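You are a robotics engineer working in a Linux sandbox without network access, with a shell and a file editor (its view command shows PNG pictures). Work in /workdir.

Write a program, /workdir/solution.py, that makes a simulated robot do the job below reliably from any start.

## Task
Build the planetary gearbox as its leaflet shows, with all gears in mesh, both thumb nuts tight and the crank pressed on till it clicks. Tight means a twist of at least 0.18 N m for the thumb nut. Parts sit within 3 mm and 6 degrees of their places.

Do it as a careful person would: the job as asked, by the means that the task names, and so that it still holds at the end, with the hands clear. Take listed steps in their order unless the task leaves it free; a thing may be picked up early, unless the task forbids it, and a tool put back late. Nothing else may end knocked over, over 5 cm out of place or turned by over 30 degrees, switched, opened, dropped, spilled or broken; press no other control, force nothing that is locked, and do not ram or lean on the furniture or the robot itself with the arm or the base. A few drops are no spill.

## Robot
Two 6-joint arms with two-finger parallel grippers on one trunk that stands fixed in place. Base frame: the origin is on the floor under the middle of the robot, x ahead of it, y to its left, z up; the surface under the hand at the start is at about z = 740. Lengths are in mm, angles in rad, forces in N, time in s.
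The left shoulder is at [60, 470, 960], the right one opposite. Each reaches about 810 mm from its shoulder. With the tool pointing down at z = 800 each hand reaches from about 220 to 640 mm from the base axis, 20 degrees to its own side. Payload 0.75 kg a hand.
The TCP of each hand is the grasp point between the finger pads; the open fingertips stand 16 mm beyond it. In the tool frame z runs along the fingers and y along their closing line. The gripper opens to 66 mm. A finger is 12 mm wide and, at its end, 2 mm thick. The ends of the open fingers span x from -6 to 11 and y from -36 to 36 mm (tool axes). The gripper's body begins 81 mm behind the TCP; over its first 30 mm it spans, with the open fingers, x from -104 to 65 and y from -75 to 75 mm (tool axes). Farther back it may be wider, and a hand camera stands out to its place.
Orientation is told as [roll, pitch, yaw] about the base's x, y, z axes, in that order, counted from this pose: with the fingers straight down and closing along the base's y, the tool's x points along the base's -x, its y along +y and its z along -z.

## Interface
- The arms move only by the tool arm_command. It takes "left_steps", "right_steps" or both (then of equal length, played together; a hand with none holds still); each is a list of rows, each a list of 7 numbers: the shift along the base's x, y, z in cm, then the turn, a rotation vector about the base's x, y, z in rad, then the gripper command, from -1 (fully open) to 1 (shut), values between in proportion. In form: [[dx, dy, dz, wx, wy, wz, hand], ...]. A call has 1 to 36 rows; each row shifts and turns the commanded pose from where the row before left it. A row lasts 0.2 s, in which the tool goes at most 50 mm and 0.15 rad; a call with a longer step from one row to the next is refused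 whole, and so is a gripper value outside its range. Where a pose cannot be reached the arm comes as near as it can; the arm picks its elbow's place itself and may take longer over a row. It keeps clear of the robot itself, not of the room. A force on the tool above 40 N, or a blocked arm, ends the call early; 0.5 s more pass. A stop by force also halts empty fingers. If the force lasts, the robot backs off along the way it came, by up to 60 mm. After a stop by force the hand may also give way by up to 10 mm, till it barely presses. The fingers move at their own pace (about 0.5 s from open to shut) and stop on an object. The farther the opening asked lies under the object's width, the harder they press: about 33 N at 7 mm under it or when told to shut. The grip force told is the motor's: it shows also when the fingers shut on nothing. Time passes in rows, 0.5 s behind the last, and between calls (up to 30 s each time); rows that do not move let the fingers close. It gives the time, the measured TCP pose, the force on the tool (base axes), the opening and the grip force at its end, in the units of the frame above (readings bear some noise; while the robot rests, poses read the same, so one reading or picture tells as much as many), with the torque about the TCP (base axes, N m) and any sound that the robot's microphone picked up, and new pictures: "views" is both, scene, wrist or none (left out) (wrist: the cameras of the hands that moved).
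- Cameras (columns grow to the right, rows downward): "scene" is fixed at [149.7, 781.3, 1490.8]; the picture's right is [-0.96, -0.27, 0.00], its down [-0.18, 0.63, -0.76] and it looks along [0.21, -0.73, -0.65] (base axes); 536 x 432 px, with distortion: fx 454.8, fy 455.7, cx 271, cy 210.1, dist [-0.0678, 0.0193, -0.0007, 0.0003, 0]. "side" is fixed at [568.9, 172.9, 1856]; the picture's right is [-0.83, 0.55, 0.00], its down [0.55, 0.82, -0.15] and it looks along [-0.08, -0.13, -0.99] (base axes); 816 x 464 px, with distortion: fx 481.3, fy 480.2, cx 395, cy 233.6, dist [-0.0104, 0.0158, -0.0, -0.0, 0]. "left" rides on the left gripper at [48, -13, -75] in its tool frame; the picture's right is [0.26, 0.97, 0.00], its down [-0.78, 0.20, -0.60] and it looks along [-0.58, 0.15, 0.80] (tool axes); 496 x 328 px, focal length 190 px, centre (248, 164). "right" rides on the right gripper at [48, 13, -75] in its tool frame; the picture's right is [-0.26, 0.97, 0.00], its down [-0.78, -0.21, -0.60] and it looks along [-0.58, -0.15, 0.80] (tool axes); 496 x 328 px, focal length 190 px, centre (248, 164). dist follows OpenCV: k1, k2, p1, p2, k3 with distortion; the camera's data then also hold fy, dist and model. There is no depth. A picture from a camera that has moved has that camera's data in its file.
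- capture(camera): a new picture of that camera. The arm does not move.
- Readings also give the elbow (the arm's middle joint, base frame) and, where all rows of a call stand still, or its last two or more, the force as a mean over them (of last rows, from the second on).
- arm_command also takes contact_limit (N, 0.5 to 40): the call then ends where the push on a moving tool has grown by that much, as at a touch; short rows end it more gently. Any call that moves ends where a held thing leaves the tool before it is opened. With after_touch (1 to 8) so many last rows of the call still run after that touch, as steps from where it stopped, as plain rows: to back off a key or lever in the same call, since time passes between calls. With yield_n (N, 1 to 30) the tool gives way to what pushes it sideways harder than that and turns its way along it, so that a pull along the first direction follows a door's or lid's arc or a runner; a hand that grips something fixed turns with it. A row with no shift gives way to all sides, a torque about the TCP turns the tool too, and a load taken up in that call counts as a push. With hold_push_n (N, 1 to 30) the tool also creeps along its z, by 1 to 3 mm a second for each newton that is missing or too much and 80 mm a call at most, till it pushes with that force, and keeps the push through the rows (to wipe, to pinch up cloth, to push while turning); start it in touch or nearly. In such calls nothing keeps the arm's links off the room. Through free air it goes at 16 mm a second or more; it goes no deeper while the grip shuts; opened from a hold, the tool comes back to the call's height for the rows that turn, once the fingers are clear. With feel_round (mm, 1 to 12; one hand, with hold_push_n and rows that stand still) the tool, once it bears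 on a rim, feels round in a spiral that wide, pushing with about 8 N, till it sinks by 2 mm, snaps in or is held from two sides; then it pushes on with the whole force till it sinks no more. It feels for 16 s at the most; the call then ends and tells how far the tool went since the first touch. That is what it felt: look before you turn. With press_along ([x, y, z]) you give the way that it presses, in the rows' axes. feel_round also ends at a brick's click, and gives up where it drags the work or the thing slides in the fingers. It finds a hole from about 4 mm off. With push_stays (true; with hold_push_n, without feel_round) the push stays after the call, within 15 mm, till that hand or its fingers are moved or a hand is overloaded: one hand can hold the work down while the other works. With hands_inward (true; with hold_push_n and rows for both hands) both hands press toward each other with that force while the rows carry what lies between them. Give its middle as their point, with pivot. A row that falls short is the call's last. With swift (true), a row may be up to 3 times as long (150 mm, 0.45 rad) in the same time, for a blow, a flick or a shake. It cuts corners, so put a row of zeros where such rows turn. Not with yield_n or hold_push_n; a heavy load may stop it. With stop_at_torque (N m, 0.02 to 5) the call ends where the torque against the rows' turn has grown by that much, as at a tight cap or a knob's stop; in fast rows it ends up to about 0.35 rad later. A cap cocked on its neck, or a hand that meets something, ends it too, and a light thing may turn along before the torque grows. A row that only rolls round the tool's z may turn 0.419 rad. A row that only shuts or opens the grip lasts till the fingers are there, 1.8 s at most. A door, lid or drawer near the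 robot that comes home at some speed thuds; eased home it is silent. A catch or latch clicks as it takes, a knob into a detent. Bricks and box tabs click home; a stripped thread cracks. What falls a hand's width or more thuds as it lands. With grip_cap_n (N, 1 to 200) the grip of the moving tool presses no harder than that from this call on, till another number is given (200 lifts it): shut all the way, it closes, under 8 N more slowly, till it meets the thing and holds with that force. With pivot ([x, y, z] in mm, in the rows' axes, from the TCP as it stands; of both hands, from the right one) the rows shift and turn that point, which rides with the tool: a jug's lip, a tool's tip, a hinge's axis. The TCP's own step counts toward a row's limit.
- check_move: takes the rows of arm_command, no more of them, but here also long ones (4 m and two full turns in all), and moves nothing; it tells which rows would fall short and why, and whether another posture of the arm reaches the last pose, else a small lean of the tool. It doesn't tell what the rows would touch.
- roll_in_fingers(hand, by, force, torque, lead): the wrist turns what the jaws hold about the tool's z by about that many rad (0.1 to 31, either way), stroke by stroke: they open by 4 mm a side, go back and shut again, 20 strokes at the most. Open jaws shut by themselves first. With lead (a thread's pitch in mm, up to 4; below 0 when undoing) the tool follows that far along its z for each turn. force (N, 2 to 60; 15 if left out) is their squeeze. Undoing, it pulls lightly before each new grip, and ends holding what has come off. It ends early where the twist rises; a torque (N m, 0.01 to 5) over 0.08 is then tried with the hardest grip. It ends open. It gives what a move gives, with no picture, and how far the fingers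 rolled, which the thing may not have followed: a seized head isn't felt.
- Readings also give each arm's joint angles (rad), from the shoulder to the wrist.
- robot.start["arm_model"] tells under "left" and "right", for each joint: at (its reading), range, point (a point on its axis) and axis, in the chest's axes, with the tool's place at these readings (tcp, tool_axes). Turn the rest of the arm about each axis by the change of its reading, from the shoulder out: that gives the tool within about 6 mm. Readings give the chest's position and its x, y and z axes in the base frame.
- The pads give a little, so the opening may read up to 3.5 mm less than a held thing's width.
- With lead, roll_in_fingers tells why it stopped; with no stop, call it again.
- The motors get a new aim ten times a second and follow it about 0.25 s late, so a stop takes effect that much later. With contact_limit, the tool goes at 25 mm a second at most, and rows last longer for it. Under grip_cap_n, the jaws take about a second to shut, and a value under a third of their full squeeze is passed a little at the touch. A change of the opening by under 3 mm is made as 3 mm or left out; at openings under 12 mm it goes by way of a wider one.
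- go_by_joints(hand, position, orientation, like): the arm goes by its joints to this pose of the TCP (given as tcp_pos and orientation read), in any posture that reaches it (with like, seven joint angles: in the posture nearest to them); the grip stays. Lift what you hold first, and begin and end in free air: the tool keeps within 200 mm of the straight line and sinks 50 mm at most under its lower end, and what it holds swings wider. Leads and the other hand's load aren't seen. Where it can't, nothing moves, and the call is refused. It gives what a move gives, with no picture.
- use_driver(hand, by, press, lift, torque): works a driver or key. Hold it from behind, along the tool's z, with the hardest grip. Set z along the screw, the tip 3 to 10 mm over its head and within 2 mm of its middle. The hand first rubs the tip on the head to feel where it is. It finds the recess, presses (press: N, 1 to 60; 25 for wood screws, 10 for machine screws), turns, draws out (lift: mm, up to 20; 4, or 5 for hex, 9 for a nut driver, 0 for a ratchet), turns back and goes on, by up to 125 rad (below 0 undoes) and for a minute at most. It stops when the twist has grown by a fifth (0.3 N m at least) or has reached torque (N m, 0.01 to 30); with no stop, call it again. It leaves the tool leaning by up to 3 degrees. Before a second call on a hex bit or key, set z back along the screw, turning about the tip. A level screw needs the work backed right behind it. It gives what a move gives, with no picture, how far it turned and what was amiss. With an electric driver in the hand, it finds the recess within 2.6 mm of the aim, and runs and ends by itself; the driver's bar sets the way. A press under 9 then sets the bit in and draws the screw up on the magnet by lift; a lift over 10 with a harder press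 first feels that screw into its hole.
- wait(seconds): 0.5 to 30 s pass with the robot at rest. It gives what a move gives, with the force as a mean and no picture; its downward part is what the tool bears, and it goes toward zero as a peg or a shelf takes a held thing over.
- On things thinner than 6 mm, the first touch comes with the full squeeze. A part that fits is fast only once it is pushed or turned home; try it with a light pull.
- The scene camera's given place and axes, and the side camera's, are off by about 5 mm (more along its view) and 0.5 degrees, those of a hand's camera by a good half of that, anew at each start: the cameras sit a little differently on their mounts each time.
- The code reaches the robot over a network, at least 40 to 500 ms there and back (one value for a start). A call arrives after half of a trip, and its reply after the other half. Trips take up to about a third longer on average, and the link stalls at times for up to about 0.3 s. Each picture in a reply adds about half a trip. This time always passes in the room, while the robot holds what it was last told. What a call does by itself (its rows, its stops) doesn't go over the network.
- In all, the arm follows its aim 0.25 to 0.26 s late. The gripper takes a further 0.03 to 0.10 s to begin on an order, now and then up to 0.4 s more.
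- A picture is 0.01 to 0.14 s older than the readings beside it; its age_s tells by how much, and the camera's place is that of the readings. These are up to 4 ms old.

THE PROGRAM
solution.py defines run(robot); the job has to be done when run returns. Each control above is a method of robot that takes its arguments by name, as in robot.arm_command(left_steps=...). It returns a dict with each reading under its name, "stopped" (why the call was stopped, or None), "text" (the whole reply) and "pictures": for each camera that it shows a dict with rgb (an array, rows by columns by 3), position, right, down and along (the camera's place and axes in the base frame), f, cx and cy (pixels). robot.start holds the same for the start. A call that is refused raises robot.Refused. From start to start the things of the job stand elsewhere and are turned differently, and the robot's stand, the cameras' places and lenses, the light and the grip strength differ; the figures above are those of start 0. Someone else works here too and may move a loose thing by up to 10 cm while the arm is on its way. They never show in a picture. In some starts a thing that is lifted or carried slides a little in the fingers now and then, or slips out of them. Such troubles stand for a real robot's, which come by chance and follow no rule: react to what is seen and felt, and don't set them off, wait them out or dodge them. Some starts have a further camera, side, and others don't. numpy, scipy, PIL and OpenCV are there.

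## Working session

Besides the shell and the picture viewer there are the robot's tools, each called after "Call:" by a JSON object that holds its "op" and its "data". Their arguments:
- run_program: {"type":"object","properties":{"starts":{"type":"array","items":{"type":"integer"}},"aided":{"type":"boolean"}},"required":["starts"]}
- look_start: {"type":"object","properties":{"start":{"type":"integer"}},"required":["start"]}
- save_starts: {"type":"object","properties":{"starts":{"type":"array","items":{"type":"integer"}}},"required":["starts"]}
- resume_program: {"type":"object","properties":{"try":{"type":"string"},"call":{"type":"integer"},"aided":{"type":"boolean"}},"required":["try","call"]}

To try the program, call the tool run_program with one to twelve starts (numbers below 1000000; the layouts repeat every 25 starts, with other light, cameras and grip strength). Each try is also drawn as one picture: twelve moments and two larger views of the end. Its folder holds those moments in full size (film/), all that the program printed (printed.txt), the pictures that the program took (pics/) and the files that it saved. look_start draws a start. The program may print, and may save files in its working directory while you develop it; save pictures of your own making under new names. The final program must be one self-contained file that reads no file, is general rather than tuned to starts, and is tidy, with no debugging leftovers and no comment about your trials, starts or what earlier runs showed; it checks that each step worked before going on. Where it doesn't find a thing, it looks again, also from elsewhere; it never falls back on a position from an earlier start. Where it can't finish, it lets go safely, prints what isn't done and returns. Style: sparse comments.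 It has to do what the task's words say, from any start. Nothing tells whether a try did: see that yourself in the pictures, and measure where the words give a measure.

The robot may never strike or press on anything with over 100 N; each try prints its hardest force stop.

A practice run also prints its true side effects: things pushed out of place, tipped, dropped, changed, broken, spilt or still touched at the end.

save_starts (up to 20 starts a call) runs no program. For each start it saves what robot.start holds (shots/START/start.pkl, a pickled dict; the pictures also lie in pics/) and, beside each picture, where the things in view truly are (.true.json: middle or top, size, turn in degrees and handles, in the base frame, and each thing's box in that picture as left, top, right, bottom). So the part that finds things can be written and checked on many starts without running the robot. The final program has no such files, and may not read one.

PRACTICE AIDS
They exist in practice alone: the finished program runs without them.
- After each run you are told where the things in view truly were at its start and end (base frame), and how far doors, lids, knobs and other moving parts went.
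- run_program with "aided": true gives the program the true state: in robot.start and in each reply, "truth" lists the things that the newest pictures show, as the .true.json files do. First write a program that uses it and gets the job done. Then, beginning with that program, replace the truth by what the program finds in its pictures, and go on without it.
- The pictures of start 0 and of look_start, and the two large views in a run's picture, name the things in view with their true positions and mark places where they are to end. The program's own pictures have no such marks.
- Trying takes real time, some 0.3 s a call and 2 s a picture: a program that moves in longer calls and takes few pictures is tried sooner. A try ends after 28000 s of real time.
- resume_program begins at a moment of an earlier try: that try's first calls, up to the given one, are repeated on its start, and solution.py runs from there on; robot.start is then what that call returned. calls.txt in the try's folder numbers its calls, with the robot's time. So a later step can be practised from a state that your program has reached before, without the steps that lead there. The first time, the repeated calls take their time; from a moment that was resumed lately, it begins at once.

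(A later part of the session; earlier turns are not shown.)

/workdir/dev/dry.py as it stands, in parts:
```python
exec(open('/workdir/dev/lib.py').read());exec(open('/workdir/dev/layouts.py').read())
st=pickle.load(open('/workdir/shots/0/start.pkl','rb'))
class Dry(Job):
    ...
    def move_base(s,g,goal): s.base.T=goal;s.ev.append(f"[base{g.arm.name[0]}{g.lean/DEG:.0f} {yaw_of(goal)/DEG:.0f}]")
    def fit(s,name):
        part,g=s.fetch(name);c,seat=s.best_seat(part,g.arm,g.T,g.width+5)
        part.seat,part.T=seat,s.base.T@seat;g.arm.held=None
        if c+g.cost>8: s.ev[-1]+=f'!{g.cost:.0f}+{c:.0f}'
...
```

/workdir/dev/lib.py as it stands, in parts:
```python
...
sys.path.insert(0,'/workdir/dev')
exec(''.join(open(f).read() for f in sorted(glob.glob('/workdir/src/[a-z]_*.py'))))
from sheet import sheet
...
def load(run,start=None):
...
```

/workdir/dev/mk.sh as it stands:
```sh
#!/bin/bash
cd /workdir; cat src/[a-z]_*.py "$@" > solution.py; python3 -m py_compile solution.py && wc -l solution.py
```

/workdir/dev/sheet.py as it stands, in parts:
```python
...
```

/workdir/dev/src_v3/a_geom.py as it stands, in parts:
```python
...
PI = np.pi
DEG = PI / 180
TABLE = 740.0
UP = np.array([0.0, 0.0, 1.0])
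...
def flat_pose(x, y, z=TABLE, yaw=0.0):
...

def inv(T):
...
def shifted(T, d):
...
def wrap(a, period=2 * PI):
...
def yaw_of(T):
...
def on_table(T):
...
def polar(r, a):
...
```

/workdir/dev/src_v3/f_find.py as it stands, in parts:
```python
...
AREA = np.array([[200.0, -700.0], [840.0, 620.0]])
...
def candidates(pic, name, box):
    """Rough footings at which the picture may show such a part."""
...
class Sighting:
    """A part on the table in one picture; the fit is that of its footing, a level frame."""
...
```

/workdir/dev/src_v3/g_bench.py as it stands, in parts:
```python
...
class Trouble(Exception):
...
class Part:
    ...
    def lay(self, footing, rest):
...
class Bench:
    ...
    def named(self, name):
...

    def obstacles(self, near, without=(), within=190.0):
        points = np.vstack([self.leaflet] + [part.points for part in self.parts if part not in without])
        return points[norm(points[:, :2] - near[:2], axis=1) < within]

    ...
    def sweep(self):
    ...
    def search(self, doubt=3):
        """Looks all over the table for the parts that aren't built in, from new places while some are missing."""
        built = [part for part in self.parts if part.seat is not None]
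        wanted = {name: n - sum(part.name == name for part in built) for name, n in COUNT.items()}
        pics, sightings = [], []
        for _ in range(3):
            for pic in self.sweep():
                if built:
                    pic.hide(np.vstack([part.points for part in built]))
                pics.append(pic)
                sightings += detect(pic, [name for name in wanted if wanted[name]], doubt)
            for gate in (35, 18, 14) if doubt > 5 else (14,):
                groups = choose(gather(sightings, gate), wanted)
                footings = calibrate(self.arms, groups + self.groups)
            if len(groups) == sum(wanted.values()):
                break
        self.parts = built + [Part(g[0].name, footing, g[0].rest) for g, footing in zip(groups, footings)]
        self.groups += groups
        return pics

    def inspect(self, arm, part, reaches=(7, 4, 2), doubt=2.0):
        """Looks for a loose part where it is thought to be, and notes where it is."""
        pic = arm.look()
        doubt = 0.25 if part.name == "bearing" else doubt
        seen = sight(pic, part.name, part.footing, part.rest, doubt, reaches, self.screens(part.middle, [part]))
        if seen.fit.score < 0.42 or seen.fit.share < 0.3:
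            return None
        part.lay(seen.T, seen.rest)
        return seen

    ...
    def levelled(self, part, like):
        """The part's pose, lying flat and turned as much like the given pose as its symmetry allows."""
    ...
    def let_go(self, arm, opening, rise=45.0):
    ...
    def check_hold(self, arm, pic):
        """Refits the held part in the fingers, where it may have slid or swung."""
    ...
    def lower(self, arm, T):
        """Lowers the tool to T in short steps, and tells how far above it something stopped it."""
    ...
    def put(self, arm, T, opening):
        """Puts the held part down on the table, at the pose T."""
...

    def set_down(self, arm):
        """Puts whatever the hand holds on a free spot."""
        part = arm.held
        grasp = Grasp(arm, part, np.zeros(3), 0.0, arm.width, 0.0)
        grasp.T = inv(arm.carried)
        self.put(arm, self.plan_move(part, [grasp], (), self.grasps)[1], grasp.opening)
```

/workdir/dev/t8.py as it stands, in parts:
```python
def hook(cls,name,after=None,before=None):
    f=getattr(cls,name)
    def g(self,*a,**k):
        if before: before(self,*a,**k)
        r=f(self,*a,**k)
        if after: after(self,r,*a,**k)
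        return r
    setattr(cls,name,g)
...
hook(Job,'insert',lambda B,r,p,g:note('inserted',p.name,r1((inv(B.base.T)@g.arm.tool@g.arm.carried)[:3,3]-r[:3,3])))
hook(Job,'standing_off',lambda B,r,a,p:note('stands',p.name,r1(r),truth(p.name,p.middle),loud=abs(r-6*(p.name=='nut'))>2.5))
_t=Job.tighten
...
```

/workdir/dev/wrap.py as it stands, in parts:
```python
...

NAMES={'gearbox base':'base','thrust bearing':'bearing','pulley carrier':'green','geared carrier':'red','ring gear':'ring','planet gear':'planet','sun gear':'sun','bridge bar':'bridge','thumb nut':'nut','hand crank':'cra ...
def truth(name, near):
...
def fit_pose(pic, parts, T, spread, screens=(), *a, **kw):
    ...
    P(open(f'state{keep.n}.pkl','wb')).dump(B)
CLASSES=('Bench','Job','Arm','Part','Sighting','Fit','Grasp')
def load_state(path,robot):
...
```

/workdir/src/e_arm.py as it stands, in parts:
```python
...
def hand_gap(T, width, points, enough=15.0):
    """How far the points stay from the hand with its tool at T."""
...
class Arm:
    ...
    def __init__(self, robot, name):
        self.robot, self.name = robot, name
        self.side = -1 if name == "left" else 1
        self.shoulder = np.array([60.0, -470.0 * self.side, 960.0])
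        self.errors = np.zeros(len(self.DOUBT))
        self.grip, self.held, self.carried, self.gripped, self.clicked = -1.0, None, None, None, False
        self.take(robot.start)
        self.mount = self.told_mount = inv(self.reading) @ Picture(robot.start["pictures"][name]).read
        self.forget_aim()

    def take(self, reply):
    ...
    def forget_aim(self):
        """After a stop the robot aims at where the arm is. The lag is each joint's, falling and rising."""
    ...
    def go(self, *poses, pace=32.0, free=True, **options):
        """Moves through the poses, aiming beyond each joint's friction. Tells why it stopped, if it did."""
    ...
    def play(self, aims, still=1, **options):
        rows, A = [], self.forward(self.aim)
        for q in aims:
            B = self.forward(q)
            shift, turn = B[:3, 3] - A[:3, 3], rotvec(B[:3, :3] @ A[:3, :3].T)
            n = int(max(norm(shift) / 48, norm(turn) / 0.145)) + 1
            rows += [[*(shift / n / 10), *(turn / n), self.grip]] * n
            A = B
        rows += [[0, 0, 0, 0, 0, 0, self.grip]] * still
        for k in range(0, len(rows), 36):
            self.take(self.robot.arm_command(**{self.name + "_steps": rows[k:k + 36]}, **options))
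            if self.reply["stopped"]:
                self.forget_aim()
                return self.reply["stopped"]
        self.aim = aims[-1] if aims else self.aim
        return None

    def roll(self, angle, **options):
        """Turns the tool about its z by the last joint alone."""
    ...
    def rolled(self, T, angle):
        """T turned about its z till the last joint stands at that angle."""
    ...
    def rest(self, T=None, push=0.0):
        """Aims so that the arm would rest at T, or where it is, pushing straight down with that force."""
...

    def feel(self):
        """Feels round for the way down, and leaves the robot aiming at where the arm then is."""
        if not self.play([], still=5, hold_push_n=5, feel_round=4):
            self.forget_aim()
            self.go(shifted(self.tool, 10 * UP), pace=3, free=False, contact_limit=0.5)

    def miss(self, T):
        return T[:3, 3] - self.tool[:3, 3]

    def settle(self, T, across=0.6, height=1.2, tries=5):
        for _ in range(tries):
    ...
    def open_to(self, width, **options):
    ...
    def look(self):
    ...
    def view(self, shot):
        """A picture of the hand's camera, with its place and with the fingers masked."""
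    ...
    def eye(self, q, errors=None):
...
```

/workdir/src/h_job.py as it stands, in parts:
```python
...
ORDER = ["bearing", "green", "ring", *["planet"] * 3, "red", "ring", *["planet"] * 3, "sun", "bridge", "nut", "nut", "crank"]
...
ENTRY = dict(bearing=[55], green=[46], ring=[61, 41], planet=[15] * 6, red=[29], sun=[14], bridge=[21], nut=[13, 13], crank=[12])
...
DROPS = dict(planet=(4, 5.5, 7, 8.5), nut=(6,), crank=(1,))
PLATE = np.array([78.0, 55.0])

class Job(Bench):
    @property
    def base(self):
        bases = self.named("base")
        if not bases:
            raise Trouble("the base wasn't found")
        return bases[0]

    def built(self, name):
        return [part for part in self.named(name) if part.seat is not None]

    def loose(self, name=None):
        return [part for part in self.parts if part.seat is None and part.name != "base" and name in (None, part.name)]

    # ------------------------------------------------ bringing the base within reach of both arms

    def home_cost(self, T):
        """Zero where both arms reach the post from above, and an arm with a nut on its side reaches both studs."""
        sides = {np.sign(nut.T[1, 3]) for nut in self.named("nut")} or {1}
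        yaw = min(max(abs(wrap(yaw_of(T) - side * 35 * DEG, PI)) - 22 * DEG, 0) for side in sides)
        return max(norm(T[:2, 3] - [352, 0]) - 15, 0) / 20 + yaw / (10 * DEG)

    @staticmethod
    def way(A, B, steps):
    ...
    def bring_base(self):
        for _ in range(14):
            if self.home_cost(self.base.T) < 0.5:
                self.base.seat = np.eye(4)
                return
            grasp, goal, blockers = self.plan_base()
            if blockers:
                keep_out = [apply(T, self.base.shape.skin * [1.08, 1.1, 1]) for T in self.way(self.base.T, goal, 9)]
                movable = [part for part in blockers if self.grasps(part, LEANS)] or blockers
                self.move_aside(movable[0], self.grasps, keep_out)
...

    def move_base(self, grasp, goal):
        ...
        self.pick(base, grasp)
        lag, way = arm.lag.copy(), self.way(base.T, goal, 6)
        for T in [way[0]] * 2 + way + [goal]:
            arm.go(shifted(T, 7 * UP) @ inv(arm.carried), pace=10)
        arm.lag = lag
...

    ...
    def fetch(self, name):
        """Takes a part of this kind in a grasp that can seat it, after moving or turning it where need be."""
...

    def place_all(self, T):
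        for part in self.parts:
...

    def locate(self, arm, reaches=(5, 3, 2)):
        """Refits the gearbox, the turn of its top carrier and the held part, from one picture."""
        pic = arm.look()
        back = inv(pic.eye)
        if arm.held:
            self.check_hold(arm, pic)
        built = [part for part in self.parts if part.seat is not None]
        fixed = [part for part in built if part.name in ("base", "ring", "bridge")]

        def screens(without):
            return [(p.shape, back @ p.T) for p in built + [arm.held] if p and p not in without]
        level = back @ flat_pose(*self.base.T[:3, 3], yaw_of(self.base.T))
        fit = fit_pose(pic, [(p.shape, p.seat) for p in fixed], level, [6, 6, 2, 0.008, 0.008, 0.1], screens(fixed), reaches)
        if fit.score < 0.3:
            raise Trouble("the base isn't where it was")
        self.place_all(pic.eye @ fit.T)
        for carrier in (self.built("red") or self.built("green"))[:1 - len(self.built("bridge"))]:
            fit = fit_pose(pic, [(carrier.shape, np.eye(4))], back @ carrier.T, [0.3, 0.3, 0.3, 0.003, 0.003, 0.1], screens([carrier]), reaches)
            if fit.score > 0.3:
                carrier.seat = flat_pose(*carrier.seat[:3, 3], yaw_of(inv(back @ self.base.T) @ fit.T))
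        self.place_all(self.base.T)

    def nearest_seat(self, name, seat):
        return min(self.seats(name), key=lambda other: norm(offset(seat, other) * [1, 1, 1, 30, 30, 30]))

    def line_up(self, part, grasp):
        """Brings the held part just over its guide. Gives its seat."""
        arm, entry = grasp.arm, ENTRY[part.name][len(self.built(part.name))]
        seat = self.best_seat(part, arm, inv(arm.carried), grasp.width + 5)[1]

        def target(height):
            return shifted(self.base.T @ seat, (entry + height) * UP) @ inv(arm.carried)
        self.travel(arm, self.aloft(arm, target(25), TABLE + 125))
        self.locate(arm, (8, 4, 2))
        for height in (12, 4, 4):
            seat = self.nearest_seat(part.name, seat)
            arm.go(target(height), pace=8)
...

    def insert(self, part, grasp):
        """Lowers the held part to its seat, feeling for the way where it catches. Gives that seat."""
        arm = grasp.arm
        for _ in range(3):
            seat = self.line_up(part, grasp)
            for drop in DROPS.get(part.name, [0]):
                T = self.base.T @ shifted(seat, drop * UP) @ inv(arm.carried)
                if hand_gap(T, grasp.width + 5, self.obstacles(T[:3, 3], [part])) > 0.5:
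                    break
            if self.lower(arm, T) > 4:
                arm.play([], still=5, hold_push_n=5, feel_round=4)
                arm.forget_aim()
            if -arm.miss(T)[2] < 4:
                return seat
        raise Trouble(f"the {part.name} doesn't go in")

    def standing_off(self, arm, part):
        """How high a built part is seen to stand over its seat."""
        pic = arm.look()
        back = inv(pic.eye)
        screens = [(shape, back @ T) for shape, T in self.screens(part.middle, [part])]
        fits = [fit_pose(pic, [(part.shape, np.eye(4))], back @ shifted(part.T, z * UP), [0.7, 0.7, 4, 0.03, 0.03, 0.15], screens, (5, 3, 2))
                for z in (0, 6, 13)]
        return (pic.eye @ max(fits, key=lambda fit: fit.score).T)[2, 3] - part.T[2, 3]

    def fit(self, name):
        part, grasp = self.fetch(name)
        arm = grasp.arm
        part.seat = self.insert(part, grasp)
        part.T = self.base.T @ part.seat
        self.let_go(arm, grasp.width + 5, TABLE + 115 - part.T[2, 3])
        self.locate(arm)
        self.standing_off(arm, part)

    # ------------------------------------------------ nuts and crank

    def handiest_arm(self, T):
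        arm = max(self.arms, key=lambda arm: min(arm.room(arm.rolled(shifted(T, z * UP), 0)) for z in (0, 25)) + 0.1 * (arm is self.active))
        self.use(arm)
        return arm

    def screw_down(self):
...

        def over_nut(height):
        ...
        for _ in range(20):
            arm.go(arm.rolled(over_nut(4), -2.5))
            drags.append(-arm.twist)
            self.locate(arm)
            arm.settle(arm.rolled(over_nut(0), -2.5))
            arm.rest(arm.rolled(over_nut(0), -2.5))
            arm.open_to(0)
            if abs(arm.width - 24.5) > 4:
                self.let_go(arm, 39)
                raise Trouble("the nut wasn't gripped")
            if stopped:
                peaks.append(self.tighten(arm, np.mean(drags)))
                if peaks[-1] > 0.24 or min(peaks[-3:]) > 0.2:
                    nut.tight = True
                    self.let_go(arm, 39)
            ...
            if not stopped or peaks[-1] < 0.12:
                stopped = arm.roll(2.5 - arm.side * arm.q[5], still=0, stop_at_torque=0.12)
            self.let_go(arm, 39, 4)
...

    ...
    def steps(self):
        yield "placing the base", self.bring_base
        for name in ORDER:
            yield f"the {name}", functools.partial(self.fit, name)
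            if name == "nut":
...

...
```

```bash
cd /workdir; python3 - <<'EOF'
def sub(p,*pairs):
    s=open(p).read()
    for a,b in pairs:
        assert s.count(a)==1,(p,a,s.count(a))
        s=s.replace(a,b)
    open(p,'w').write(s)
def between(p,a,b):
    s=open(p).read();i=s.index(a);return s[i:s.index(b,i)] if b else s[i:]
h,g='src/h_job.py','src/g_bench.py'
props=between(h,'    @property\n    def base','    # ------------------------------------------------ bringing')
sub(h,(props,''))
sub(g,("""    def obstacles(self, near""",props.replace("def built(self, name):\n        return [part for part in self.named(name) if part.seat is not None]",
   "def built(self, name=None):\n        return [part for part in self.parts if part.seat is not None and name in (None, part.name)]")+"    def obstacles(self, near"))
sub(h,(between(h,'    def place_all','    def nearest_seat'),'''    def locate(self, arm, reaches=(5, 3, 2)):
        """Refits the gearbox, the turn of its top stage and the held part. Gives the picture."""
        pic = arm.look()
        if arm.held:
            self.check_hold(arm, pic)
        fit = self.match_gearbox(pic, self.base.T, reaches)
        if fit.score < 0.47:
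            shifts = [polar(r, a)[:2] for r in (9, 18) for a in np.arange(0, 2 * PI, 9.5 / r)] + [(0, 0)]
            wide = max((self.match_gearbox(pic, self.base.T @ flat_pose(x, y, 0, yaw)) for x, y in shifts for yaw in (-0.09, 0, 0.09)),
                       key=lambda fit: fit.score)
            fit = wide if wide.score > max(fit.score + 0.08, 0.38) else fit
        if fit.score < 0.3:
            raise Trouble("the base isn't where it was")
        self.place_gearbox(pic.eye @ fit.T)
        if self.built("green") and not self.built("sun"):
            self.match_stage(pic)
        return pic

    def match_stage(self, pic):
        """Finds how far the top carrier has turned; its planets roll along in their ring."""
        carrier = (self.built("red") or self.built("green"))[0]
        stage = [carrier] + [planet for planet in self.built("planet") if planet.seat[2, 3] > carrier.seat[2, 3] + 5]
        back = inv(pic.eye)
        screens = [(p.shape, back @ p.T) for p in self.built() + [pic.arm.held] if p and p not in stage]

        def seats(turn):
            return [flat_pose(0, 0, 0, turn) @ p.seat @ flat_pose(0, 0, 0, 0 if p is carrier else -3 * turn) for p in stage]
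        scores = {turn: fit_pose(pic, [(p.shape, seat) for p, seat in zip(stage, seats(turn))], back @ self.base.T,
                                 [0.3, 0.3, 0.3, 0.003, 0.003, 0.001], screens, (2,)).score for turn in np.arange(-9, 10) * DEG}
        turn = max(scores, key=scores.get)
        if scores[turn] > 0.3:
            for part, seat in zip(stage, seats(turn)):
                part.seat = seat
            self.place_gearbox(self.base.T)

'''),
(between(h,'    def insert','    # ------------------------------------------------ nuts'),'''    def insert(self, part, grasp):
        """Lowers the held part to its seat, feeling for the way where it catches. Gives that seat."""
        arm, entry = grasp.arm, ENTRY[part.name][len(self.built(part.name))]
        for _ in range(4):
            seat = self.line_up(part, grasp)
            for drop in DROPS.get(part.name, [0]):
                T = self.base.T @ shifted(seat, drop * UP) @ inv(arm.carried)
                if hand_gap(T, grasp.width + 5, self.obstacles(T[:3, 3], [part])) > 0.5:
                    break
            slack = min(4, entry - drop - 4)
            if self.lower(arm, T) > slack and not arm.feel():
                continue
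            if -arm.miss(T)[2] < slack:
                return seat
        raise Trouble(f"the {part.name} doesn't go in")

    def standing_off(self, pic, part):
        """How high a built part is seen to stand over its seat."""
        back = inv(pic.eye)
        screens = [(shape, back @ T) for shape, T in self.screens(part.middle, [part])]
        fits = {z: fit_pose(pic, [(part.shape, np.eye(4))], back @ shifted(part.T, z * UP), [0.7, 0.7, 4, 0.03, 0.03, 0.15], screens, (5, 3, 2))
                for z in (0, 6, 13)}
        return (pic.eye @ fits[max(fits, key=lambda z: fits[z].score - 0.004 * z)].T)[2, 3] - part.T[2, 3]

    def fit(self, name, count):
        """Puts a part of this kind on its seat, and takes it up again if it stays short of it."""
        if len(self.built(name)) == count:
            return
        if len(self.built()) < 2:
            self.bring_base()
        part, grasp = self.fetch(name)
        arm = grasp.arm
        for _ in range(3):
            part.seat = self.insert(part, grasp)
            part.T = self.base.T @ part.seat
            left_at = inv(self.base.T) @ arm.tool
            self.let_go(arm, grasp.width + 5, TABLE + 115 - part.T[2, 3])
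            if self.standing_off(self.locate(arm), part) < LEEWAY.get(name, 4.5):
                return
            arm.go(self.base.T @ left_at, pace=8)
            arm.settle(self.base.T @ left_at, tries=3)
            part.seat = None
            self.close_on(part, grasp)
        raise Trouble(f"the {name} doesn't stay on its seat")

'''),
("PLATE = np","""# How far above its seat a part may seem to stand; a nut rests on its thread, the bearing shows poorly.
LEEWAY = dict(nut=10.5, bearing=20.0)
STROKE = 2.85
PLATE = np"""),
("""        for name in ORDER:
            yield f"the {name}", functools.partial(self.fit, name)""","""        for k, name in enumerate(ORDER):
            yield f"the {name}", functools.partial(self.fit, name, ORDER[:k + 1].count(name))"""),
("""            if arm.held:
                self.set_down(arm)""","""            if arm.held and arm.width > 3:
                self.put(arm, arm.taken_from, arm.width + 12)
            arm.held = None"""),
("""                self.base.seat = np.eye(4)
                return
""","""                self.base.seat = np.eye(4)
                return
            self.base.seat = None
"""),
("shifted(T, 7 * UP) @ inv(arm.carried), pace=10)","shifted(T, 12 * UP) @ inv(arm.carried), pace=10)"),
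("""        lag, way = arm.lag.copy(), self.way(base.T, goal, 6)
        for T in [way[0]] * 2 + way + [goal]:""","""        lag, way = arm.lag.copy(), self.way(base.T, goal, 6)
        for T in way[:1] + way + [goal]:"""),
("arm.roll(2.5 - arm.side","arm.roll(STROKE - arm.side"),
("""            arm.go(arm.rolled(over_nut(4), -2.5))""","""            arm.go(arm.rolled(over_nut(4), -STROKE))"""),
("""            arm.settle(arm.rolled(over_nut(0), -2.5))
            arm.rest(arm.rolled(over_nut(0), -2.5))""","""            arm.settle(arm.rolled(over_nut(0), -STROKE))
            arm.rest(arm.rolled(over_nut(0), -STROKE))"""),
)
sub(g,(between(g,'\n    def set_down',None),''),
("""        built = [part for part in self.parts if part.seat is not None]
        wanted""","""        built = self.built()
        wanted"""),
("""            for pic in self.sweep():
                if built:""","""            sweep = self.sweep()
            if built:
                self.find_gearbox(sweep)
            for pic in sweep:
                if built:"""),
("""    def inspect(self""",'''    def place_gearbox(self, T):
        for part in self.built():
            part.T = T @ part.seat

    def match_gearbox(self, pic, T, reaches=(7, 4, 2)):
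        """The fit of the base and of what is fixed to it, near the pose T."""
        back = inv(pic.eye)
        level = back @ flat_pose(*T[:3, 3], yaw_of(T))
        fixed = [part for part in self.built() if part.name in ("base", "ring", "bridge")]
        screens = [(part.shape, level @ part.seat) for part in self.built() if part not in fixed]
        screens += [(part.shape, back @ part.T) for part in [pic.arm.held] if part]
        return fit_pose(pic, [(part.shape, part.seat) for part in fixed], level, [6, 6, 2, 0.008, 0.008, 0.1], screens, reaches)

    def find_gearbox(self, pics):
        was, found = on_table(self.base.T), []
        for pic in pics:
            for footing in [was] + [footing for footing, _, _ in candidates(pic, "base", AREA)]:
                yaw = yaw_of(was) + wrap(yaw_of(footing) - yaw_of(was), PI)
                found.append(Sighting(pic, "base", 0, self.match_gearbox(pic, flat_pose(*footing[:2, 3], yaw=yaw))))
        best = max(found, key=lambda seen: seen.weight)
        if best.fit.score > 0.4:
            self.place_gearbox(flat_pose(*best.spot, yaw=yaw_of(best.T)))

    def inspect(self'''),
("""        arm.open_to(0)
        if abs(arm.width - grasp.width) > 5:
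            self.let_go(arm, grasp.opening)
            raise Trouble(f"the {part.name} wasn't gripped")
        arm.held, arm.carried = part, inv(arm.tool) @ self.levelled(part, planned)
        arm.carried[1, 3] = inv(grasp.T)[1, 3]
        arm.gripped = arm.carried
""","""        arm.taken_from = self.levelled(part, planned)
        self.close_on(part, grasp)
        arm.carried = arm.gripped = inv(arm.tool) @ arm.taken_from
        arm.carried[1, 3] = inv(grasp.T)[1, 3]

    def close_on(self, part, grasp):
        arm = grasp.arm
        arm.open_to(0)
        if abs(arm.width - grasp.width) > 5:
            self.let_go(arm, grasp.opening)
            raise Trouble(f"the {part.name} wasn't gripped")
        arm.held = part
"""))
sub('src/e_arm.py',(between('src/e_arm.py','    def feel','    def miss'),'''    def feel(self):
        """Feels round for the way down, and tells whether it came to bear. If not, it backs off till
        the robot notes the change of force and so aims anew."""
        bears = self.play([], still=5, hold_push_n=5, feel_round=4)
        if not bears:
            self.forget_aim()
            self.go(shifted(self.tool, 10 * UP), pace=3, free=False, contact_limit=0.5)
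        return bool(bears)

'''),("""        self.grip, self.held, self.carried, self.gripped, self.clicked = -1.0, None, None, None, False
""","""        self.grip, self.clicked = -1.0, False
        # The held part, its pose in the tool's frame as last seen and as gripped, and where it lay.
        self.held = self.carried = self.gripped = self.taken_from = None
"""))
EOF
sed -i "s/def fit(s,name):/def fit(s,name,count=0):/" dev/dry.py
sed -i "s/hook(Job,'standing_off',lambda B,r,a,p:note('stands',p.name,r1(r),truth(p.name,p.middle),loud=abs(r-6\*(p.name=='nut'))>2.5))/hook(Job,'standing_off',lambda B,r,a,p:note('stands',p.name,r1(r),truth(p.name,p.middle),loud=p.name!='bearing' and abs(r-6*(p.name=='nut'))>3))/" dev/t8.py
dev/mk.sh dev/wrap.py dev/t8.py
cat > /tmp/x.py <<'EOF'
exec(open('/workdir/dev/lib.py').read())
# offline: match_stage and find_gearbox on logged pictures
src=open('/workdir/dev/wrap.py').read();exec(src[src.index('CLASSES='):src.index('def hook')])
L=load(31,3);st=sorted(int(f.split('state')[-1][:-4]) for f in glob.glob('/workdir/runs/031_start3/state*.pkl'))
shots={e['n']:e for e in L if e['kind']=='call' and e['name']=='capture'}
calls={e['n']:e for e in L if e['kind']=='call' and e['name']=='arm_command'}
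for n in st:
    if n not in shots: continue
    B=load_state(f'/workdir/runs/031_start3/state{n}.pkl',None)
    if not B.built('green') or B.built('sun'): continue
    e=shots[n];arm=[a for a in B.arms if a.name==e['args']['camera']][0];pic=arm.view(e['reply']['pictures'][arm.name])
    c=(B.built('red') or B.built('green'))[0];y0=yaw_of(c.seat);t0=time.time();B.match_stage(pic);t1=time.time()-t0
    T={NAMES.get(t['name']):t for t in e['reply']['truth']}
    print(n,len(B.built()),'old %.1f new %.1f'%(y0/DEG,yaw_of(c.seat)/DEG),'truth',c.name in T and round(y0/DEG+wrap(T[c.name]['yaw']-T['base']['yaw']-y0/DEG,60),1),'%.1fs'%t1)
B=load_state('/workdir/runs/031_start3/state978.pkl',None);pics=[]
for n in range(1011,1052):
    if n in calls:
        for a in B.arms: a.take(calls[n]['reply'])
    if n in shots:
        arm=[a for a in B.arms if a.name==shots[n]['args']['camera']][0];pics.append(arm.view(shots[n]['reply']['pictures'][arm.name]));tr=[t for t in shots[n]['reply']['truth'] if t['name']=='gearbox base'] or tr if n>1012 else []
print(B.base.T[:2,3],yaw_of(B.base.T)/DEG);B.place_gearbox(B.base.T@flat_pose(50,60,0,0.3));t0=time.time();B.find_gearbox(pics);print(B.base.T[:2,3],yaw_of(B.base.T)/DEG,tr[0]['centre'],tr[0]['yaw'],time.time()-t0)
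EOF
python3 /tmp/x.py
```

```text
1854 solution.pyTraceback (most recent call last):
  File "/tmp/x.py", line 3, in <module>
    src=open('/workdir/dev/wrap.py').read();exec(src[src.index('CLASSES='):src.index('def hook')])
                                                                           ~~~~~~~~~^^^^^^^^^^^^
ValueError: substring not found
```

```bash
cd /workdir; sed -i "s/exec(src\[src.index('CLASSES='):src.index('def hook')\])/exec(src[src.index('CLASSES='):])/" /tmp/x.py; python3 /tmp/x.py
```

```text
219 3 old 30.0 new 30.0 truth 30.0 0.1s
262 4 old 30.1 new 30.1 truth 30.0 0.1s
300 5 old 31.3 new 32.3 truth 31.0 0.2s
380 6 old 29.7 new 29.7 truth 30.0 0.3s
417 7 old 29.7 new 29.7 truth 31.0 0.3s
486 8 old 30.2 new 30.2 truth 30.0 0.1s
529 9 old 30.6 new 30.6 truth 30.0 0.2s
570 10 old 29.4 new 29.4 truth 29.0 0.2s
604 11 old 28.2 new 27.2 truth 27.0 0.4s
682 12 old 27.2 new 28.2 truth 29.0 0.3s
[353.42   4.14] 47.880557667118616
[342.44  81.47] 65.06922172450474 [343.0, 8.0, 786.0] -137.0 8.528100490570068
```

```bash
cd /workdir; cat >> /tmp/x.py <<'EOF'
for k,pic in enumerate(pics):
    true=flat_pose(343,8,yaw=43*DEG);f=B.match_gearbox(pic,true)
    c=[(F[:2,3].round(),round(yaw_of(F)/DEG),round(s,2),round(B.match_gearbox(pic,F).score,2)) for F,_,s in candidates(pic,'base',AREA)]
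    if f.share>0.1 or c: print(k,'%.2f %.2f'%(f.score,f.share),(pic.eye@f.T)[:3,3],c)
EOF
sed -i 's/^for n in st:/for n in []:/' /tmp/x.py; python3 /tmp/x.py | cut -c1-220
```

```text
[353.42   4.14] 47.880557667118616
[342.44  81.47] 65.06922172450474 [343.0, 8.0, 786.0] -137.0 7.641586065292358
0 0.63 0.04 [354.96   7.95 738.82] [(array([322., 315.]), 0, np.float64(0.81), 0.13), (array([295., 435.]), 0, np.float64(0.72), 0.08), (array([400., 315.]), 0, np.float64(0.5), 0.05)]
1 0.37 0.03 [344.14   5.14 740.57] [(array([482., 432.]), 0, np.float64(0.5), 0.05), (array([402., 315.]), 0, np.float64(0.49), 0.06), (array([562., 315.]), 0, np.float64(0.48), 0.03)]
2 0.00 0.00 [342.98   7.92 739.97] [(array([585., 315.]), 0, np.float64(0.53), 0.04), (array([445., 292.]), 90, np.float64(0.51), 0.04), (array([542., 432.]), 0, np.float64(0.47), 0.05)]
3 0.00 0.00 [342.96   7.92 739.96] [(array([730., 312.]), 0, np.float64(0.56), 0.08), (array([570., 315.]), 0, np.float64(0.49), 0.08), (array([695., 432.]), 0, np.float64(0.46), 0.06)]
4 0.00 0.00 [342.99   7.92 739.96] [(array([765., 312.]), 0, np.float64(0.52), 0.06), (array([675., 292.]), 90, np.float64(0.51), 0.07), (array([765., 432.]), 0, np.float64(0.5), 0.09)]
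5 0.00 0.00 [342.98   7.97 739.97] [(array([808.,  28.]), 0, np.float64(0.72), 0.13), (array([808., -70.]), 0, np.float64(0.49), 0.12)]
6 0.00 0.00 [342.98   7.98 739.98] [(array([808.,  35.]), 0, np.float64(0.76), 0.13), (array([808., -48.]), 0, np.float64(0.64), 0.1), (array([672., -20.]), 90, np.float64(0.52), 0.03)]
7 0.27 0.07 [345.9   13.17 740.76] [(array([788., -18.]), 90, np.float64(0.62), 0.14), (array([ 785., -168.]), 90, np.float64(0.6), 0.15)]
8 0.55 0.36 [347.6    8.15 741.9 ] [(array([782.,  10.]), 90, np.float64(0.52), 0.13), (array([345.,  -2.]), 15, np.float64(0.5), 0.11)]
9 0.60 0.43 [347.83   7.32 741.83] [(array([382.,   8.]), 0, np.float64(0.72), 0.15), (array([288.,  92.]), 30, np.float64(0.49), 0.05), (array([255., -85.]), 135, np.float64(0.45), 0.08)]
10 0.00 0.00 [342.98   8.05 739.99] [(array([ 298., -538.]), 90, np.float64(0.55), 0.12), (array([ 320., -402.]), 0, np.float64(0.54), 0.12)]
12 0.00 0.00 [343.     8.04 739.98] [(array([ 782., -255.]), 90, np.float64(0.47), 0.22), (array([ 765., -388.]), 0, np.float64(0.47), 0.12)]
13 0.00 0.00 [342.98   8.04 739.97] [(array([ 785., -255.]), 90, np.float64(0.62), 0.17)]
14 0.00 0.00 [343.04   8.03 739.98] [(array([ 782., -235.]), 90, np.float64(0.47), 0.34)]
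15 0.00 0.00 [343.01   8.03 739.99] [(array([ 775., -250.]), 82, np.float64(0.76), 0.19), (array([ 805., -110.]), 0, np.float64(0.69), 0.14), (array([805., -20.]), 0, np.float64(0.54), 0.16)]
16 0.00 0.00 [343.01   8.02 740.  ] [(array([ 782., -138.]), 90, np.float64(0.71), 0.18), (array([ 805., -230.]), 0, np.float64(0.49), 0.11), (array([ 648., -102.]), 0, np.float64(0.47), 0.03)]
17 0.50 0.22 [347.37   6.46 740.86] [(array([ 805., -118.]), 0, np.float64(0.72), 0.14), (array([355.,   0.]), 45, np.float64(0.67), 0.27), (array([805., -28.]), 0, np.float64(0.66), 0.16)]
18 0.55 0.32 [346.53   6.79 740.84] [(array([ 782., -140.]), 90, np.float64(0.57), 0.14), (array([ 782., -250.]), 90, np.float64(0.51), 0.15), (array([780.,   0.]), 90, np.float64(0.47), 0.13)]
19 0.60 0.25 [346.31   6.21 740.6 ] [(array([322., -50.]), 0, np.float64(0.55), 0.08), (array([ 322., -145.]), 0, np.float64(0.51), 0.06)]
```

```bash
cd /workdir; cat > dev/ed.py <<'EOF'
def sub(p,*pairs):
    s=open(p).read()
    for a,b in pairs:
        assert s.count(a)==1,(p,a,s.count(a))
        s=s.replace(a,b)
    open(p,'w').write(s)
def between(p,a,b):
    s=open(p).read();i=s.index(a);return s[i:s.index(b,i)] if b else s[i:]
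A,B,C,D,E,F,G,H=('/workdir/src/'+n+'.py' for n in 'a_geom b_shape c_parts d_vision e_arm f_find g_bench h_job'.split())
EOF
python3 - <<'EOF'
exec(open('/workdir/dev/ed.py').read())
blk=between(G,'    def place_gearbox','    def find_gearbox')
sub(G,(between(G,'    def place_gearbox','    def inspect(self'),''),
("""            sweep = self.sweep()
            if built:
                self.find_gearbox(sweep)
            for pic in sweep:
""","""            for pic in self.sweep():
"""),
("""        built = self.built()
        wanted""","""        built = self.built() if len(self.built()) > 1 else []
        wanted"""))
sub(H,("    def locate(self",blk+"    def locate(self"),
(between(H,"        if fit.score < 0.47:","        if fit.score < 0.3:"),'''        least = max(fit.score + 0.08, 0.38)
        for r in (1, 9, 18, 27, 36):
            if fit.score > (0.47 if r < 20 else 0.34):
                break
            for a, yaw in itertools.product(np.arange(0, 2 * PI, 9.5 / r), (-0.09, 0, 0.09)):
                other = self.match_gearbox(pic, self.base.T @ flat_pose(*polar(r, a), yaw))
                fit = other if other.score > max(least, fit.score) else fit
'''))
EOF
dev/mk.sh dev/wrap.py dev/t8.py; cat > /tmp/x.py <<'EOF'
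exec(open('/workdir/dev/lib.py').read())
src=open('/workdir/dev/wrap.py').read();exec(src[src.index('CLASSES='):])
for s,n0,n in ((3,978,1010),(1,879,896)):
  L=load(31,s)
  for d in ((0,0,0,0),(-15,12,0,0.1),(20,-5,0,-0.05)):
    B=load_state(f'/workdir/runs/031_start{s}/state{n0}.pkl',None)
    for e in L:
        if e['kind']=='call' and e['n']<n and e['name']=='arm_command':
            for a in B.arms: a.take(e['reply'])
        if e['kind']=='call' and e['n']==n: shot=e
    arm=[a for a in B.arms if a.name==shot['args']['camera']][0];arm.look=lambda:arm.view(shot['reply']['pictures'][arm.name])
    B.place_gearbox(B.base.T@flat_pose(*d));t0=time.time()
    try: B.locate(arm)
    except Trouble as e: print(e)
    print(B.base.T[:3,3],yaw_of(B.base.T)/DEG,[(t['centre'],t['yaw']) for t in shot['reply']['truth'] if t['name']=='gearbox base'],time.time()-t0)
EOF
python3 /tmp/x.py
```

```text
1843 solution.py
[348.02   6.37 741.57] 42.96710864080615 [([343.0, 8.0, 786.0], -137.0)] 0.5985925197601318
[348.04   6.37 741.6 ] 42.97961528351457 [([343.0, 8.0, 786.0], -137.0)] 5.8701958656311035
[348.02   6.37 741.6 ] 42.96818220773798 [([343.0, 8.0, 786.0], -137.0)] 6.149750232696533
[353.35  11.54 740.39] 21.462302057932263 [([355.0, 12.0, 786.0], -159.0)] 1.9303302764892578
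[353.38  11.58 740.36] 21.42153443455503 [([355.0, 12.0, 786.0], -159.0)] 1.5128452777862549
[353.33  11.53 740.39] 21.480432751168355 [([355.0, 12.0, 786.0], -159.0)] 6.336441278457642
```

Call:
{"op": "run_program", "data": {"starts": [4,5,6,7,8,9], "aided": true}}

```text
start 4: the program ran to its end; ended at 2006 s after 1175 calls; force stops 0; side effects: none; picture: runs/032_start4/film.png
truly, at the start (base frame, mm): gearbox base middle [521.0, -18.0, 786.0], turned -78.0 degrees; thrust bearing middle [494.0, 187.0, 744.0], turned 49.0 degrees; pulley carrier middle [662.0, -175.0, 755.0], turned 61.0 degrees; geared carrier middle [561.0, -167.0, 756.0], turned -22.0 degrees; ring gear middle [615.0, 181.0, 750.0], turned -33.0 degrees; ring gear middle [360.0, 178.0, 750.0], turned -179.0 degrees; planet gear middle [343.0, -351.0, 747.0], turned -166.0 degrees; planet gear middle [447.0, -239.0, 747.0], turned -18.0 degrees; planet gear middle [669.0, -421.0, 747.0], turned -14.0 degrees; planet gear middle [473.0, -400.0, 747.0], turned 29.0 degrees; planet gear middle [466.0, -147.0, 747.0], turned -156.0 degrees; planet gear middle [730.0, -280.0, 747.0], turned -21.0 degrees; sun gear middle [338.0, 46.0, 758.0], turned -33.0 degrees; bridge bar middle [405.0, 35.0, 744.0], turned -88.0 degrees; thumb nut middle [540.0, 363.0, 747.0], turned 58.0 degrees; thumb nut middle [457.0, 319.0, 747.0], turned 94.0 degrees
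truly, at the end (base frame, mm): gearbox base middle [324.0, 31.0, 785.0], turned -176.0 degrees; thrust bearing middle [324.0, 31.0, 753.0], turned -18.0 degrees; pulley carrier middle [327.0, 37.0, 773.0], turned 64.0 degrees; geared carrier middle [323.0, 38.0, 791.0], turned 98.0 degrees; ring gear middle [324.0, 31.0, 800.0], turned -176.0 degrees; ring gear middle [324.0, 31.0, 780.0], turned -176.0 degrees; planet gear middle [351.0, 20.0, 802.0], turned 131.0 degrees; planet gear middle [336.0, 58.0, 782.0], turned 17.0 degrees; planet gear middle [319.0, 61.0, 801.0], turned 71.0 degrees; planet gear middle [294.0, 29.0, 781.0], turned 18.0 degrees; planet gear middle [341.0, 7.0, 782.0], turned 108.0 degrees; planet gear middle [300.0, 13.0, 801.0], turned 12.0 degrees; sun gear middle [323.0, 32.0, 812.0], turned -71.0 degrees; bridge bar middle [324.0, 32.0, 814.0], turned 4.0 degrees; thumb nut middle [261.0, 27.0, 823.0], turned -24.0 degrees; thumb nut middle [385.0, 36.0, 826.0], turned -11.0 degrees
[423] slid ring [1.  0.3 1.5] [0.6 1.9 4. ] | [550] feel planet | [1171] heard snap [-1.2 -0.4 21.8] | DONE

start 5: the program ran to its end; ended at 2157 s after 1129 calls; force stops 0; side effects: none; picture: runs/032_start5/film.png
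truly, at the start (base frame, mm): gearbox base middle [456.0, 69.0, 786.0], turned -88.0 degrees; thrust bearing middle [381.0, -83.0, 744.0], turned 41.0 degrees; pulley carrier middle [502.0, -335.0, 755.0], turned 177.0 degrees; geared carrier middle [431.0, -204.0, 756.0], turned 64.0 degrees; ring gear middle [561.0, 303.0, 750.0], turned -82.0 degrees; ring gear middle [359.0, 337.0, 750.0], turned 113.0 degrees; planet gear middle [663.0, -207.0, 747.0], turned 167.0 degrees; planet gear middle [635.0, -69.0, 747.0], turned 89.0 degrees; planet gear middle [552.0, 11.0, 747.0], turned -65.0 degrees; planet gear middle [616.0, -130.0, 747.0], turned -38.0 degrees; planet gear middle [543.0, -227.0, 747.0], turned 2.0 degrees; planet gear middle [618.0, -311.0, 747.0], turned 112.0 degrees; sun gear middle [285.0, 148.0, 758.0], turned 118.0 degrees; bridge bar middle [343.0, 23.0, 744.0], turned -92.0 degrees; thumb nut middle [531.0, 437.0, 747.0], turned 169.0 degrees; thumb nut middle [587.0, 90.0, 747.0], turned 120.0 degrees
truly, at the end (base frame, mm): gearbox base middle [342.0, -11.0, 786.0], turned -135.0 degrees; thrust bearing middle [342.0, -12.0, 754.0], turned 68.0 degrees; pulley carrier middle [335.0, -14.0, 774.0], turned -163.0 degrees; geared carrier middle [343.0, -5.0, 792.0], turned 78.0 degrees; ring gear middle [342.0, -12.0, 781.0], turned -135.0 degrees; ring gear middle [342.0, -12.0, 801.0], turned 45.0 degrees; planet gear middle [348.0, 17.0, 803.0], turned -124.0 degrees; planet gear middle [364.0, -32.0, 803.0], turned -153.0 degrees; planet gear middle [314.0, -21.0, 803.0], turned -33.0 degrees; planet gear middle [349.0, 17.0, 783.0], turned 179.0 degrees; planet gear middle [314.0, -20.0, 783.0], turned 0.0 degrees; planet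 gear middle [364.0, -33.0, 783.0], turned -151.0 degrees; sun gear middle [342.0, -12.0, 814.0], turned 84.0 degrees; bridge bar middle [341.0, -12.0, 815.0], turned -135.0 degrees; thumb nut middle [385.0, 33.0, 826.0], turned 57.0 degrees; thumb nut middle [298.0, -55.0, 826.0], turned 101.0 degrees
[291] feel planet | [347] feel planet | [590] feel planet | [624] feel sun | [1125] heard snap [ 1.3  2.4 24.7] | DONE

start 6: the program ran to its end; ended at 559 s after 248 calls; force stops 0; side effects: none; picture: runs/032_start6/film.png
truly, at the start (base frame, mm): gearbox base middle [469.0, 34.0, 786.0], turned 11.0 degrees; thrust bearing middle [603.0, 61.0, 744.0], turned 5.0 degrees; pulley carrier middle [398.0, -134.0, 755.0], turned 174.0 degrees; geared carrier middle [613.0, -68.0, 756.0], turned 177.0 degrees; ring gear middle [535.0, 243.0, 750.0], turned -112.0 degrees; ring gear middle [358.0, 308.0, 750.0], turned 59.0 degrees; planet gear middle [598.0, -213.0, 747.0], turned 159.0 degrees; planet gear middle [487.0, -387.0, 747.0], turned 42.0 degrees; planet gear middle [416.0, -298.0, 747.0], turned -13.0 degrees; planet gear middle [484.0, -310.0, 747.0], turned -107.0 degrees; planet gear middle [325.0, -45.0, 747.0], turned -59.0 degrees; planet gear middle [313.0, -275.0, 747.0], turned -115.0 degrees; sun gear middle [286.0, -141.0, 758.0], turned -179.0 degrees; bridge bar middle [299.0, 74.0, 744.0], turned 61.0 degrees; thumb nut middle [542.0, 425.0, 747.0], turned -100.0 degrees; thumb nut middle [386.0, 150.0, 747.0], turned 92.0 degrees
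truly, at the end (base frame, mm): gearbox base middle [469.0, 34.0, 786.0], turned 11.0 degrees; thrust bearing middle [603.0, 61.0, 744.0], turned 5.0 degrees; pulley carrier middle [398.0, -134.0, 755.0], turned 174.0 degrees; geared carrier middle [613.0, -68.0, 756.0], turned 177.0 degrees; ring gear middle [535.0, 243.0, 750.0], turned -112.0 degrees; ring gear middle [358.0, 308.0, 750.0], turned 59.0 degrees; planet gear middle [598.0, -213.0, 747.0], turned 159.0 degrees; planet gear middle [487.0, -387.0, 747.0], turned 42.0 degrees; planet gear middle [416.0, -298.0, 747.0], turned -13.0 degrees; planet gear middle [484.0, -310.0, 747.0], turned -107.0 degrees; planet gear middle [340.0, -203.0, 747.0], turned -60.0 degrees; planet gear middle [313.0, -275.0, 747.0], turned -115.0 degrees; sun gear middle [286.0, -141.0, 758.0], turned -179.0 degrees; bridge bar middle [299.0, 74.0, 744.0], turned 61.0 degrees; thumb nut middle [542.0, 425.0, 747.0], turned -100.0 degrees; thumb nut middle [386.0, 150.0, 747.0], turned 92.0 degrees
[52] TROUBLE the bridge isn't where it was | [114] TROUBLE the bridge isn't where it was | [158] TROUBLE the bridge isn't where it was | [202] TROUBLE the bridge isn't where it was | [246] TROUBLE the bridge isn't where it was | FAILED at placing the base: the bridge isn't where it was

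start 7: the program ran to its end; ended at 1757 s after 1047 calls; force stops 0; side effects: none; picture: runs/032_start7/film.png
truly, at the start (base frame, mm): gearbox base middle [473.0, 19.0, 786.0], turned -84.0 degrees; thrust bearing middle [307.0, -157.0, 744.0], turned -59.0 degrees; pulley carrier middle [390.0, -145.0, 755.0], turned 128.0 degrees; geared carrier middle [606.0, 32.0, 756.0], turned -34.0 degrees; ring gear middle [519.0, 211.0, 750.0], turned -92.0 degrees; ring gear middle [352.0, 266.0, 750.0], turned 157.0 degrees; planet gear middle [519.0, -372.0, 747.0], turned 105.0 degrees; planet gear middle [656.0, -428.0, 747.0], turned 128.0 degrees; planet gear middle [492.0, -142.0, 747.0], turned 116.0 degrees; planet gear middle [387.0, -236.0, 747.0], turned -170.0 degrees; planet gear middle [340.0, -337.0, 747.0], turned 180.0 degrees; planet gear middle [626.0, -296.0, 747.0], turned 138.0 degrees; sun gear middle [531.0, -283.0, 758.0], turned -75.0 degrees; bridge bar middle [320.0, 10.0, 744.0], turned 30.0 degrees; thumb nut middle [631.0, 301.0, 747.0], turned -57.0 degrees; thumb nut middle [648.0, 200.0, 747.0], turned 2.0 degrees
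truly, at the end (base frame, mm): gearbox base middle [343.0, 2.0, 786.0], turned -130.0 degrees; thrust bearing middle [343.0, 2.0, 754.0], turned -48.0 degrees; pulley carrier middle [337.0, 6.0, 774.0], turned 140.0 degrees; geared carrier middle [341.0, -5.0, 792.0], turned -100.0 degrees; ring gear middle [343.0, 2.0, 781.0], turned -130.0 degrees; ring gear middle [342.0, 2.0, 801.0], turned 50.0 degrees; planet gear middle [337.0, -28.0, 783.0], turned -176.0 degrees; planet gear middle [320.0, 20.0, 803.0], turned 92.0 degrees; planet gear middle [337.0, -28.0, 803.0], turned 153.0 degrees; planet gear middle [320.0, 21.0, 783.0], turned 94.0 degrees; planet gear middle [371.0, 12.0, 783.0], turned -176.0 degrees; planet gear middle [371.0, 12.0, 803.0], turned -87.0 degrees; sun gear middle [343.0, 2.0, 814.0], turned -36.0 degrees; bridge bar middle [342.0, 2.0, 815.0], turned -130.0 degrees; thumb nut middle [383.0, 49.0, 826.0], turned 102.0 degrees; thumb nut middle [302.0, -46.0, 826.0], turned -108.0 degrees
[266] feel planet | [389] feel ring | [391] slid ring [-0.5 -0.2 -1. ] [-0.5 -4.3  2.8] | [538] feel planet | [1043] heard snap [-2.3 -3.8 21.1] | DONE

start 8: the program ran to its end; ended at 2028 s after 1126 calls; force stops 0; side effects: none; picture: runs/032_start8/film.png
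truly, at the start (base frame, mm): gearbox base middle [536.0, 84.0, 786.0], turned -167.0 degrees; thrust bearing middle [456.0, -310.0, 744.0], turned 98.0 degrees; pulley carrier middle [665.0, -326.0, 755.0], turned -157.0 degrees; geared carrier middle [387.0, -47.0, 756.0], turned -159.0 degrees; ring gear middle [552.0, 264.0, 750.0], turned -9.0 degrees; ring gear middle [322.0, 274.0, 750.0], turned 84.0 degrees; planet gear middle [295.0, -84.0, 747.0], turned -46.0 degrees; planet gear middle [615.0, -202.0, 747.0], turned 18.0 degrees; planet gear middle [304.0, -142.0, 747.0], turned -94.0 degrees; planet gear middle [393.0, -127.0, 747.0], turned 94.0 degrees; planet gear middle [549.0, -78.0, 747.0], turned -160.0 degrees; planet gear middle [541.0, -386.0, 747.0], turned -135.0 degrees; sun gear middle [490.0, -144.0, 758.0], turned 78.0 degrees; bridge bar middle [385.0, 91.0, 744.0], turned -103.0 degrees; thumb nut middle [528.0, 406.0, 747.0], turned -66.0 degrees; thumb nut middle [582.0, 381.0, 747.0], turned 102.0 degrees
truly, at the end (base frame, mm): gearbox base middle [341.0, -5.0, 786.0], turned -159.0 degrees; thrust bearing middle [342.0, -5.0, 754.0], turned 151.0 degrees; pulley carrier middle [335.0, -7.0, 774.0], turned -158.0 degrees; geared carrier middle [335.0, -7.0, 792.0], turned -160.0 degrees; ring gear middle [342.0, -4.0, 801.0], turned 21.0 degrees; ring gear middle [342.0, -4.0, 781.0], turned 21.0 degrees; planet gear middle [365.0, -23.0, 783.0], turned -112.0 degrees; planet gear middle [347.0, 25.0, 803.0], turned 68.0 degrees; planet gear middle [346.0, 25.0, 783.0], turned -84.0 degrees; planet gear middle [314.0, -16.0, 783.0], turned 66.0 degrees; planet gear middle [365.0, -24.0, 803.0], turned -80.0 degrees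; planet gear middle [313.0, -15.0, 803.0], turned -111.0 degrees; sun gear middle [341.0, -4.0, 814.0], turned 107.0 degrees; bridge bar middle [342.0, -5.0, 815.0], turned -159.0 degrees; thumb nut middle [399.0, 18.0, 826.0], turned -153.0 degrees; thumb nut middle [284.0, -27.0, 826.0], turned 30.0 degrees
[51] TROUBLE the red isn't where it was | [206] feel bearing | [410] feel planet | [496] feel ring | [497] STOP stopped in row 1 (left hand): the force on the tool changed by as much as was asked; the commanded pose now lies on the row's line | [650] feel planet | [718] feel bridge | [720] slid bridge [-0.6  0.3 -0.6] [ 0.5 -5.7 -0.2] | [1122] heard snap [ 1.3 -2.4 26.9] | DONE

start 9: the program ran to its end; ended at 1877 s after 1100 calls; force stops 0; side effects: none; picture: runs/032_start9/film.png
truly, at the start (base frame, mm): gearbox base middle [491.0, -20.0, 786.0], turned -93.0 degrees; thrust bearing middle [273.0, -317.0, 744.0], turned -120.0 degrees; pulley carrier middle [517.0, -205.0, 755.0], turned -96.0 degrees; geared carrier middle [609.0, -51.0, 756.0], turned -89.0 degrees; ring gear middle [506.0, 212.0, 750.0], turned 9.0 degrees; ring gear middle [344.0, 198.0, 750.0], turned 103.0 degrees; planet gear middle [289.0, -378.0, 747.0], turned 156.0 degrees; planet gear middle [627.0, -142.0, 747.0], turned 37.0 degrees; planet gear middle [371.0, -215.0, 747.0], turned 6.0 degrees; planet gear middle [464.0, -342.0, 747.0], turned -137.0 degrees; planet gear middle [465.0, -478.0, 747.0], turned -61.0 degrees; planet gear middle [437.0, -156.0, 747.0], turned -144.0 degrees; sun gear middle [308.0, -230.0, 758.0], turned -5.0 degrees; bridge bar middle [291.0, -43.0, 744.0], turned 99.0 degrees; thumb nut middle [659.0, 270.0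, 747.0], turned 43.0 degrees; thumb nut middle [379.0, 318.0, 747.0], turned 97.0 degrees
truly, at the end (base frame, mm): gearbox base middle [345.0, -9.0, 786.0], turned -141.0 degrees; thrust bearing middle [345.0, -9.0, 754.0], turned -104.0 degrees; pulley carrier middle [346.0, -16.0, 774.0], turned -80.0 degrees; geared carrier middle [342.0, -16.0, 792.0], turned -106.0 degrees; ring gear middle [345.0, -8.0, 781.0], turned 39.0 degrees; ring gear middle [345.0, -8.0, 801.0], turned 39.0 degrees; planet gear middle [323.0, 12.0, 803.0], turned 94.0 degrees; planet gear middle [373.0, -2.0, 803.0], turned 51.0 degrees; planet gear middle [336.0, -38.0, 803.0], turned 47.0 degrees; planet gear middle [350.0, -39.0, 783.0], turned -68.0 degrees; planet gear middle [317.0, 1.0, 783.0], turned 79.0 degrees; planet gear middle [368.0, 10.0, 783.0], turned -158.0 degrees; sun gear middle [345.0, -9.0, 814.0], turned -12.0 degrees; bridge bar middle [345.0, -9.0, 815.0], turned 39.0 degrees; thumb nut middle [296.0, -48.0, 826.0], turned -54.0 degrees; thumb nut middle [393.0, 30.0, 826.0], turned 23.0 degrees
[102] slid bearing [-1.4 -0.2 -3.6] [ 1.2 -0.3  0.2] | [383] feel ring | [525] TROUBLE the sun isn't where it was | [596] feel sun | [667] feel nut | [1095] heard snap [ 0.1 -0.1 28.9] | DONE
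```

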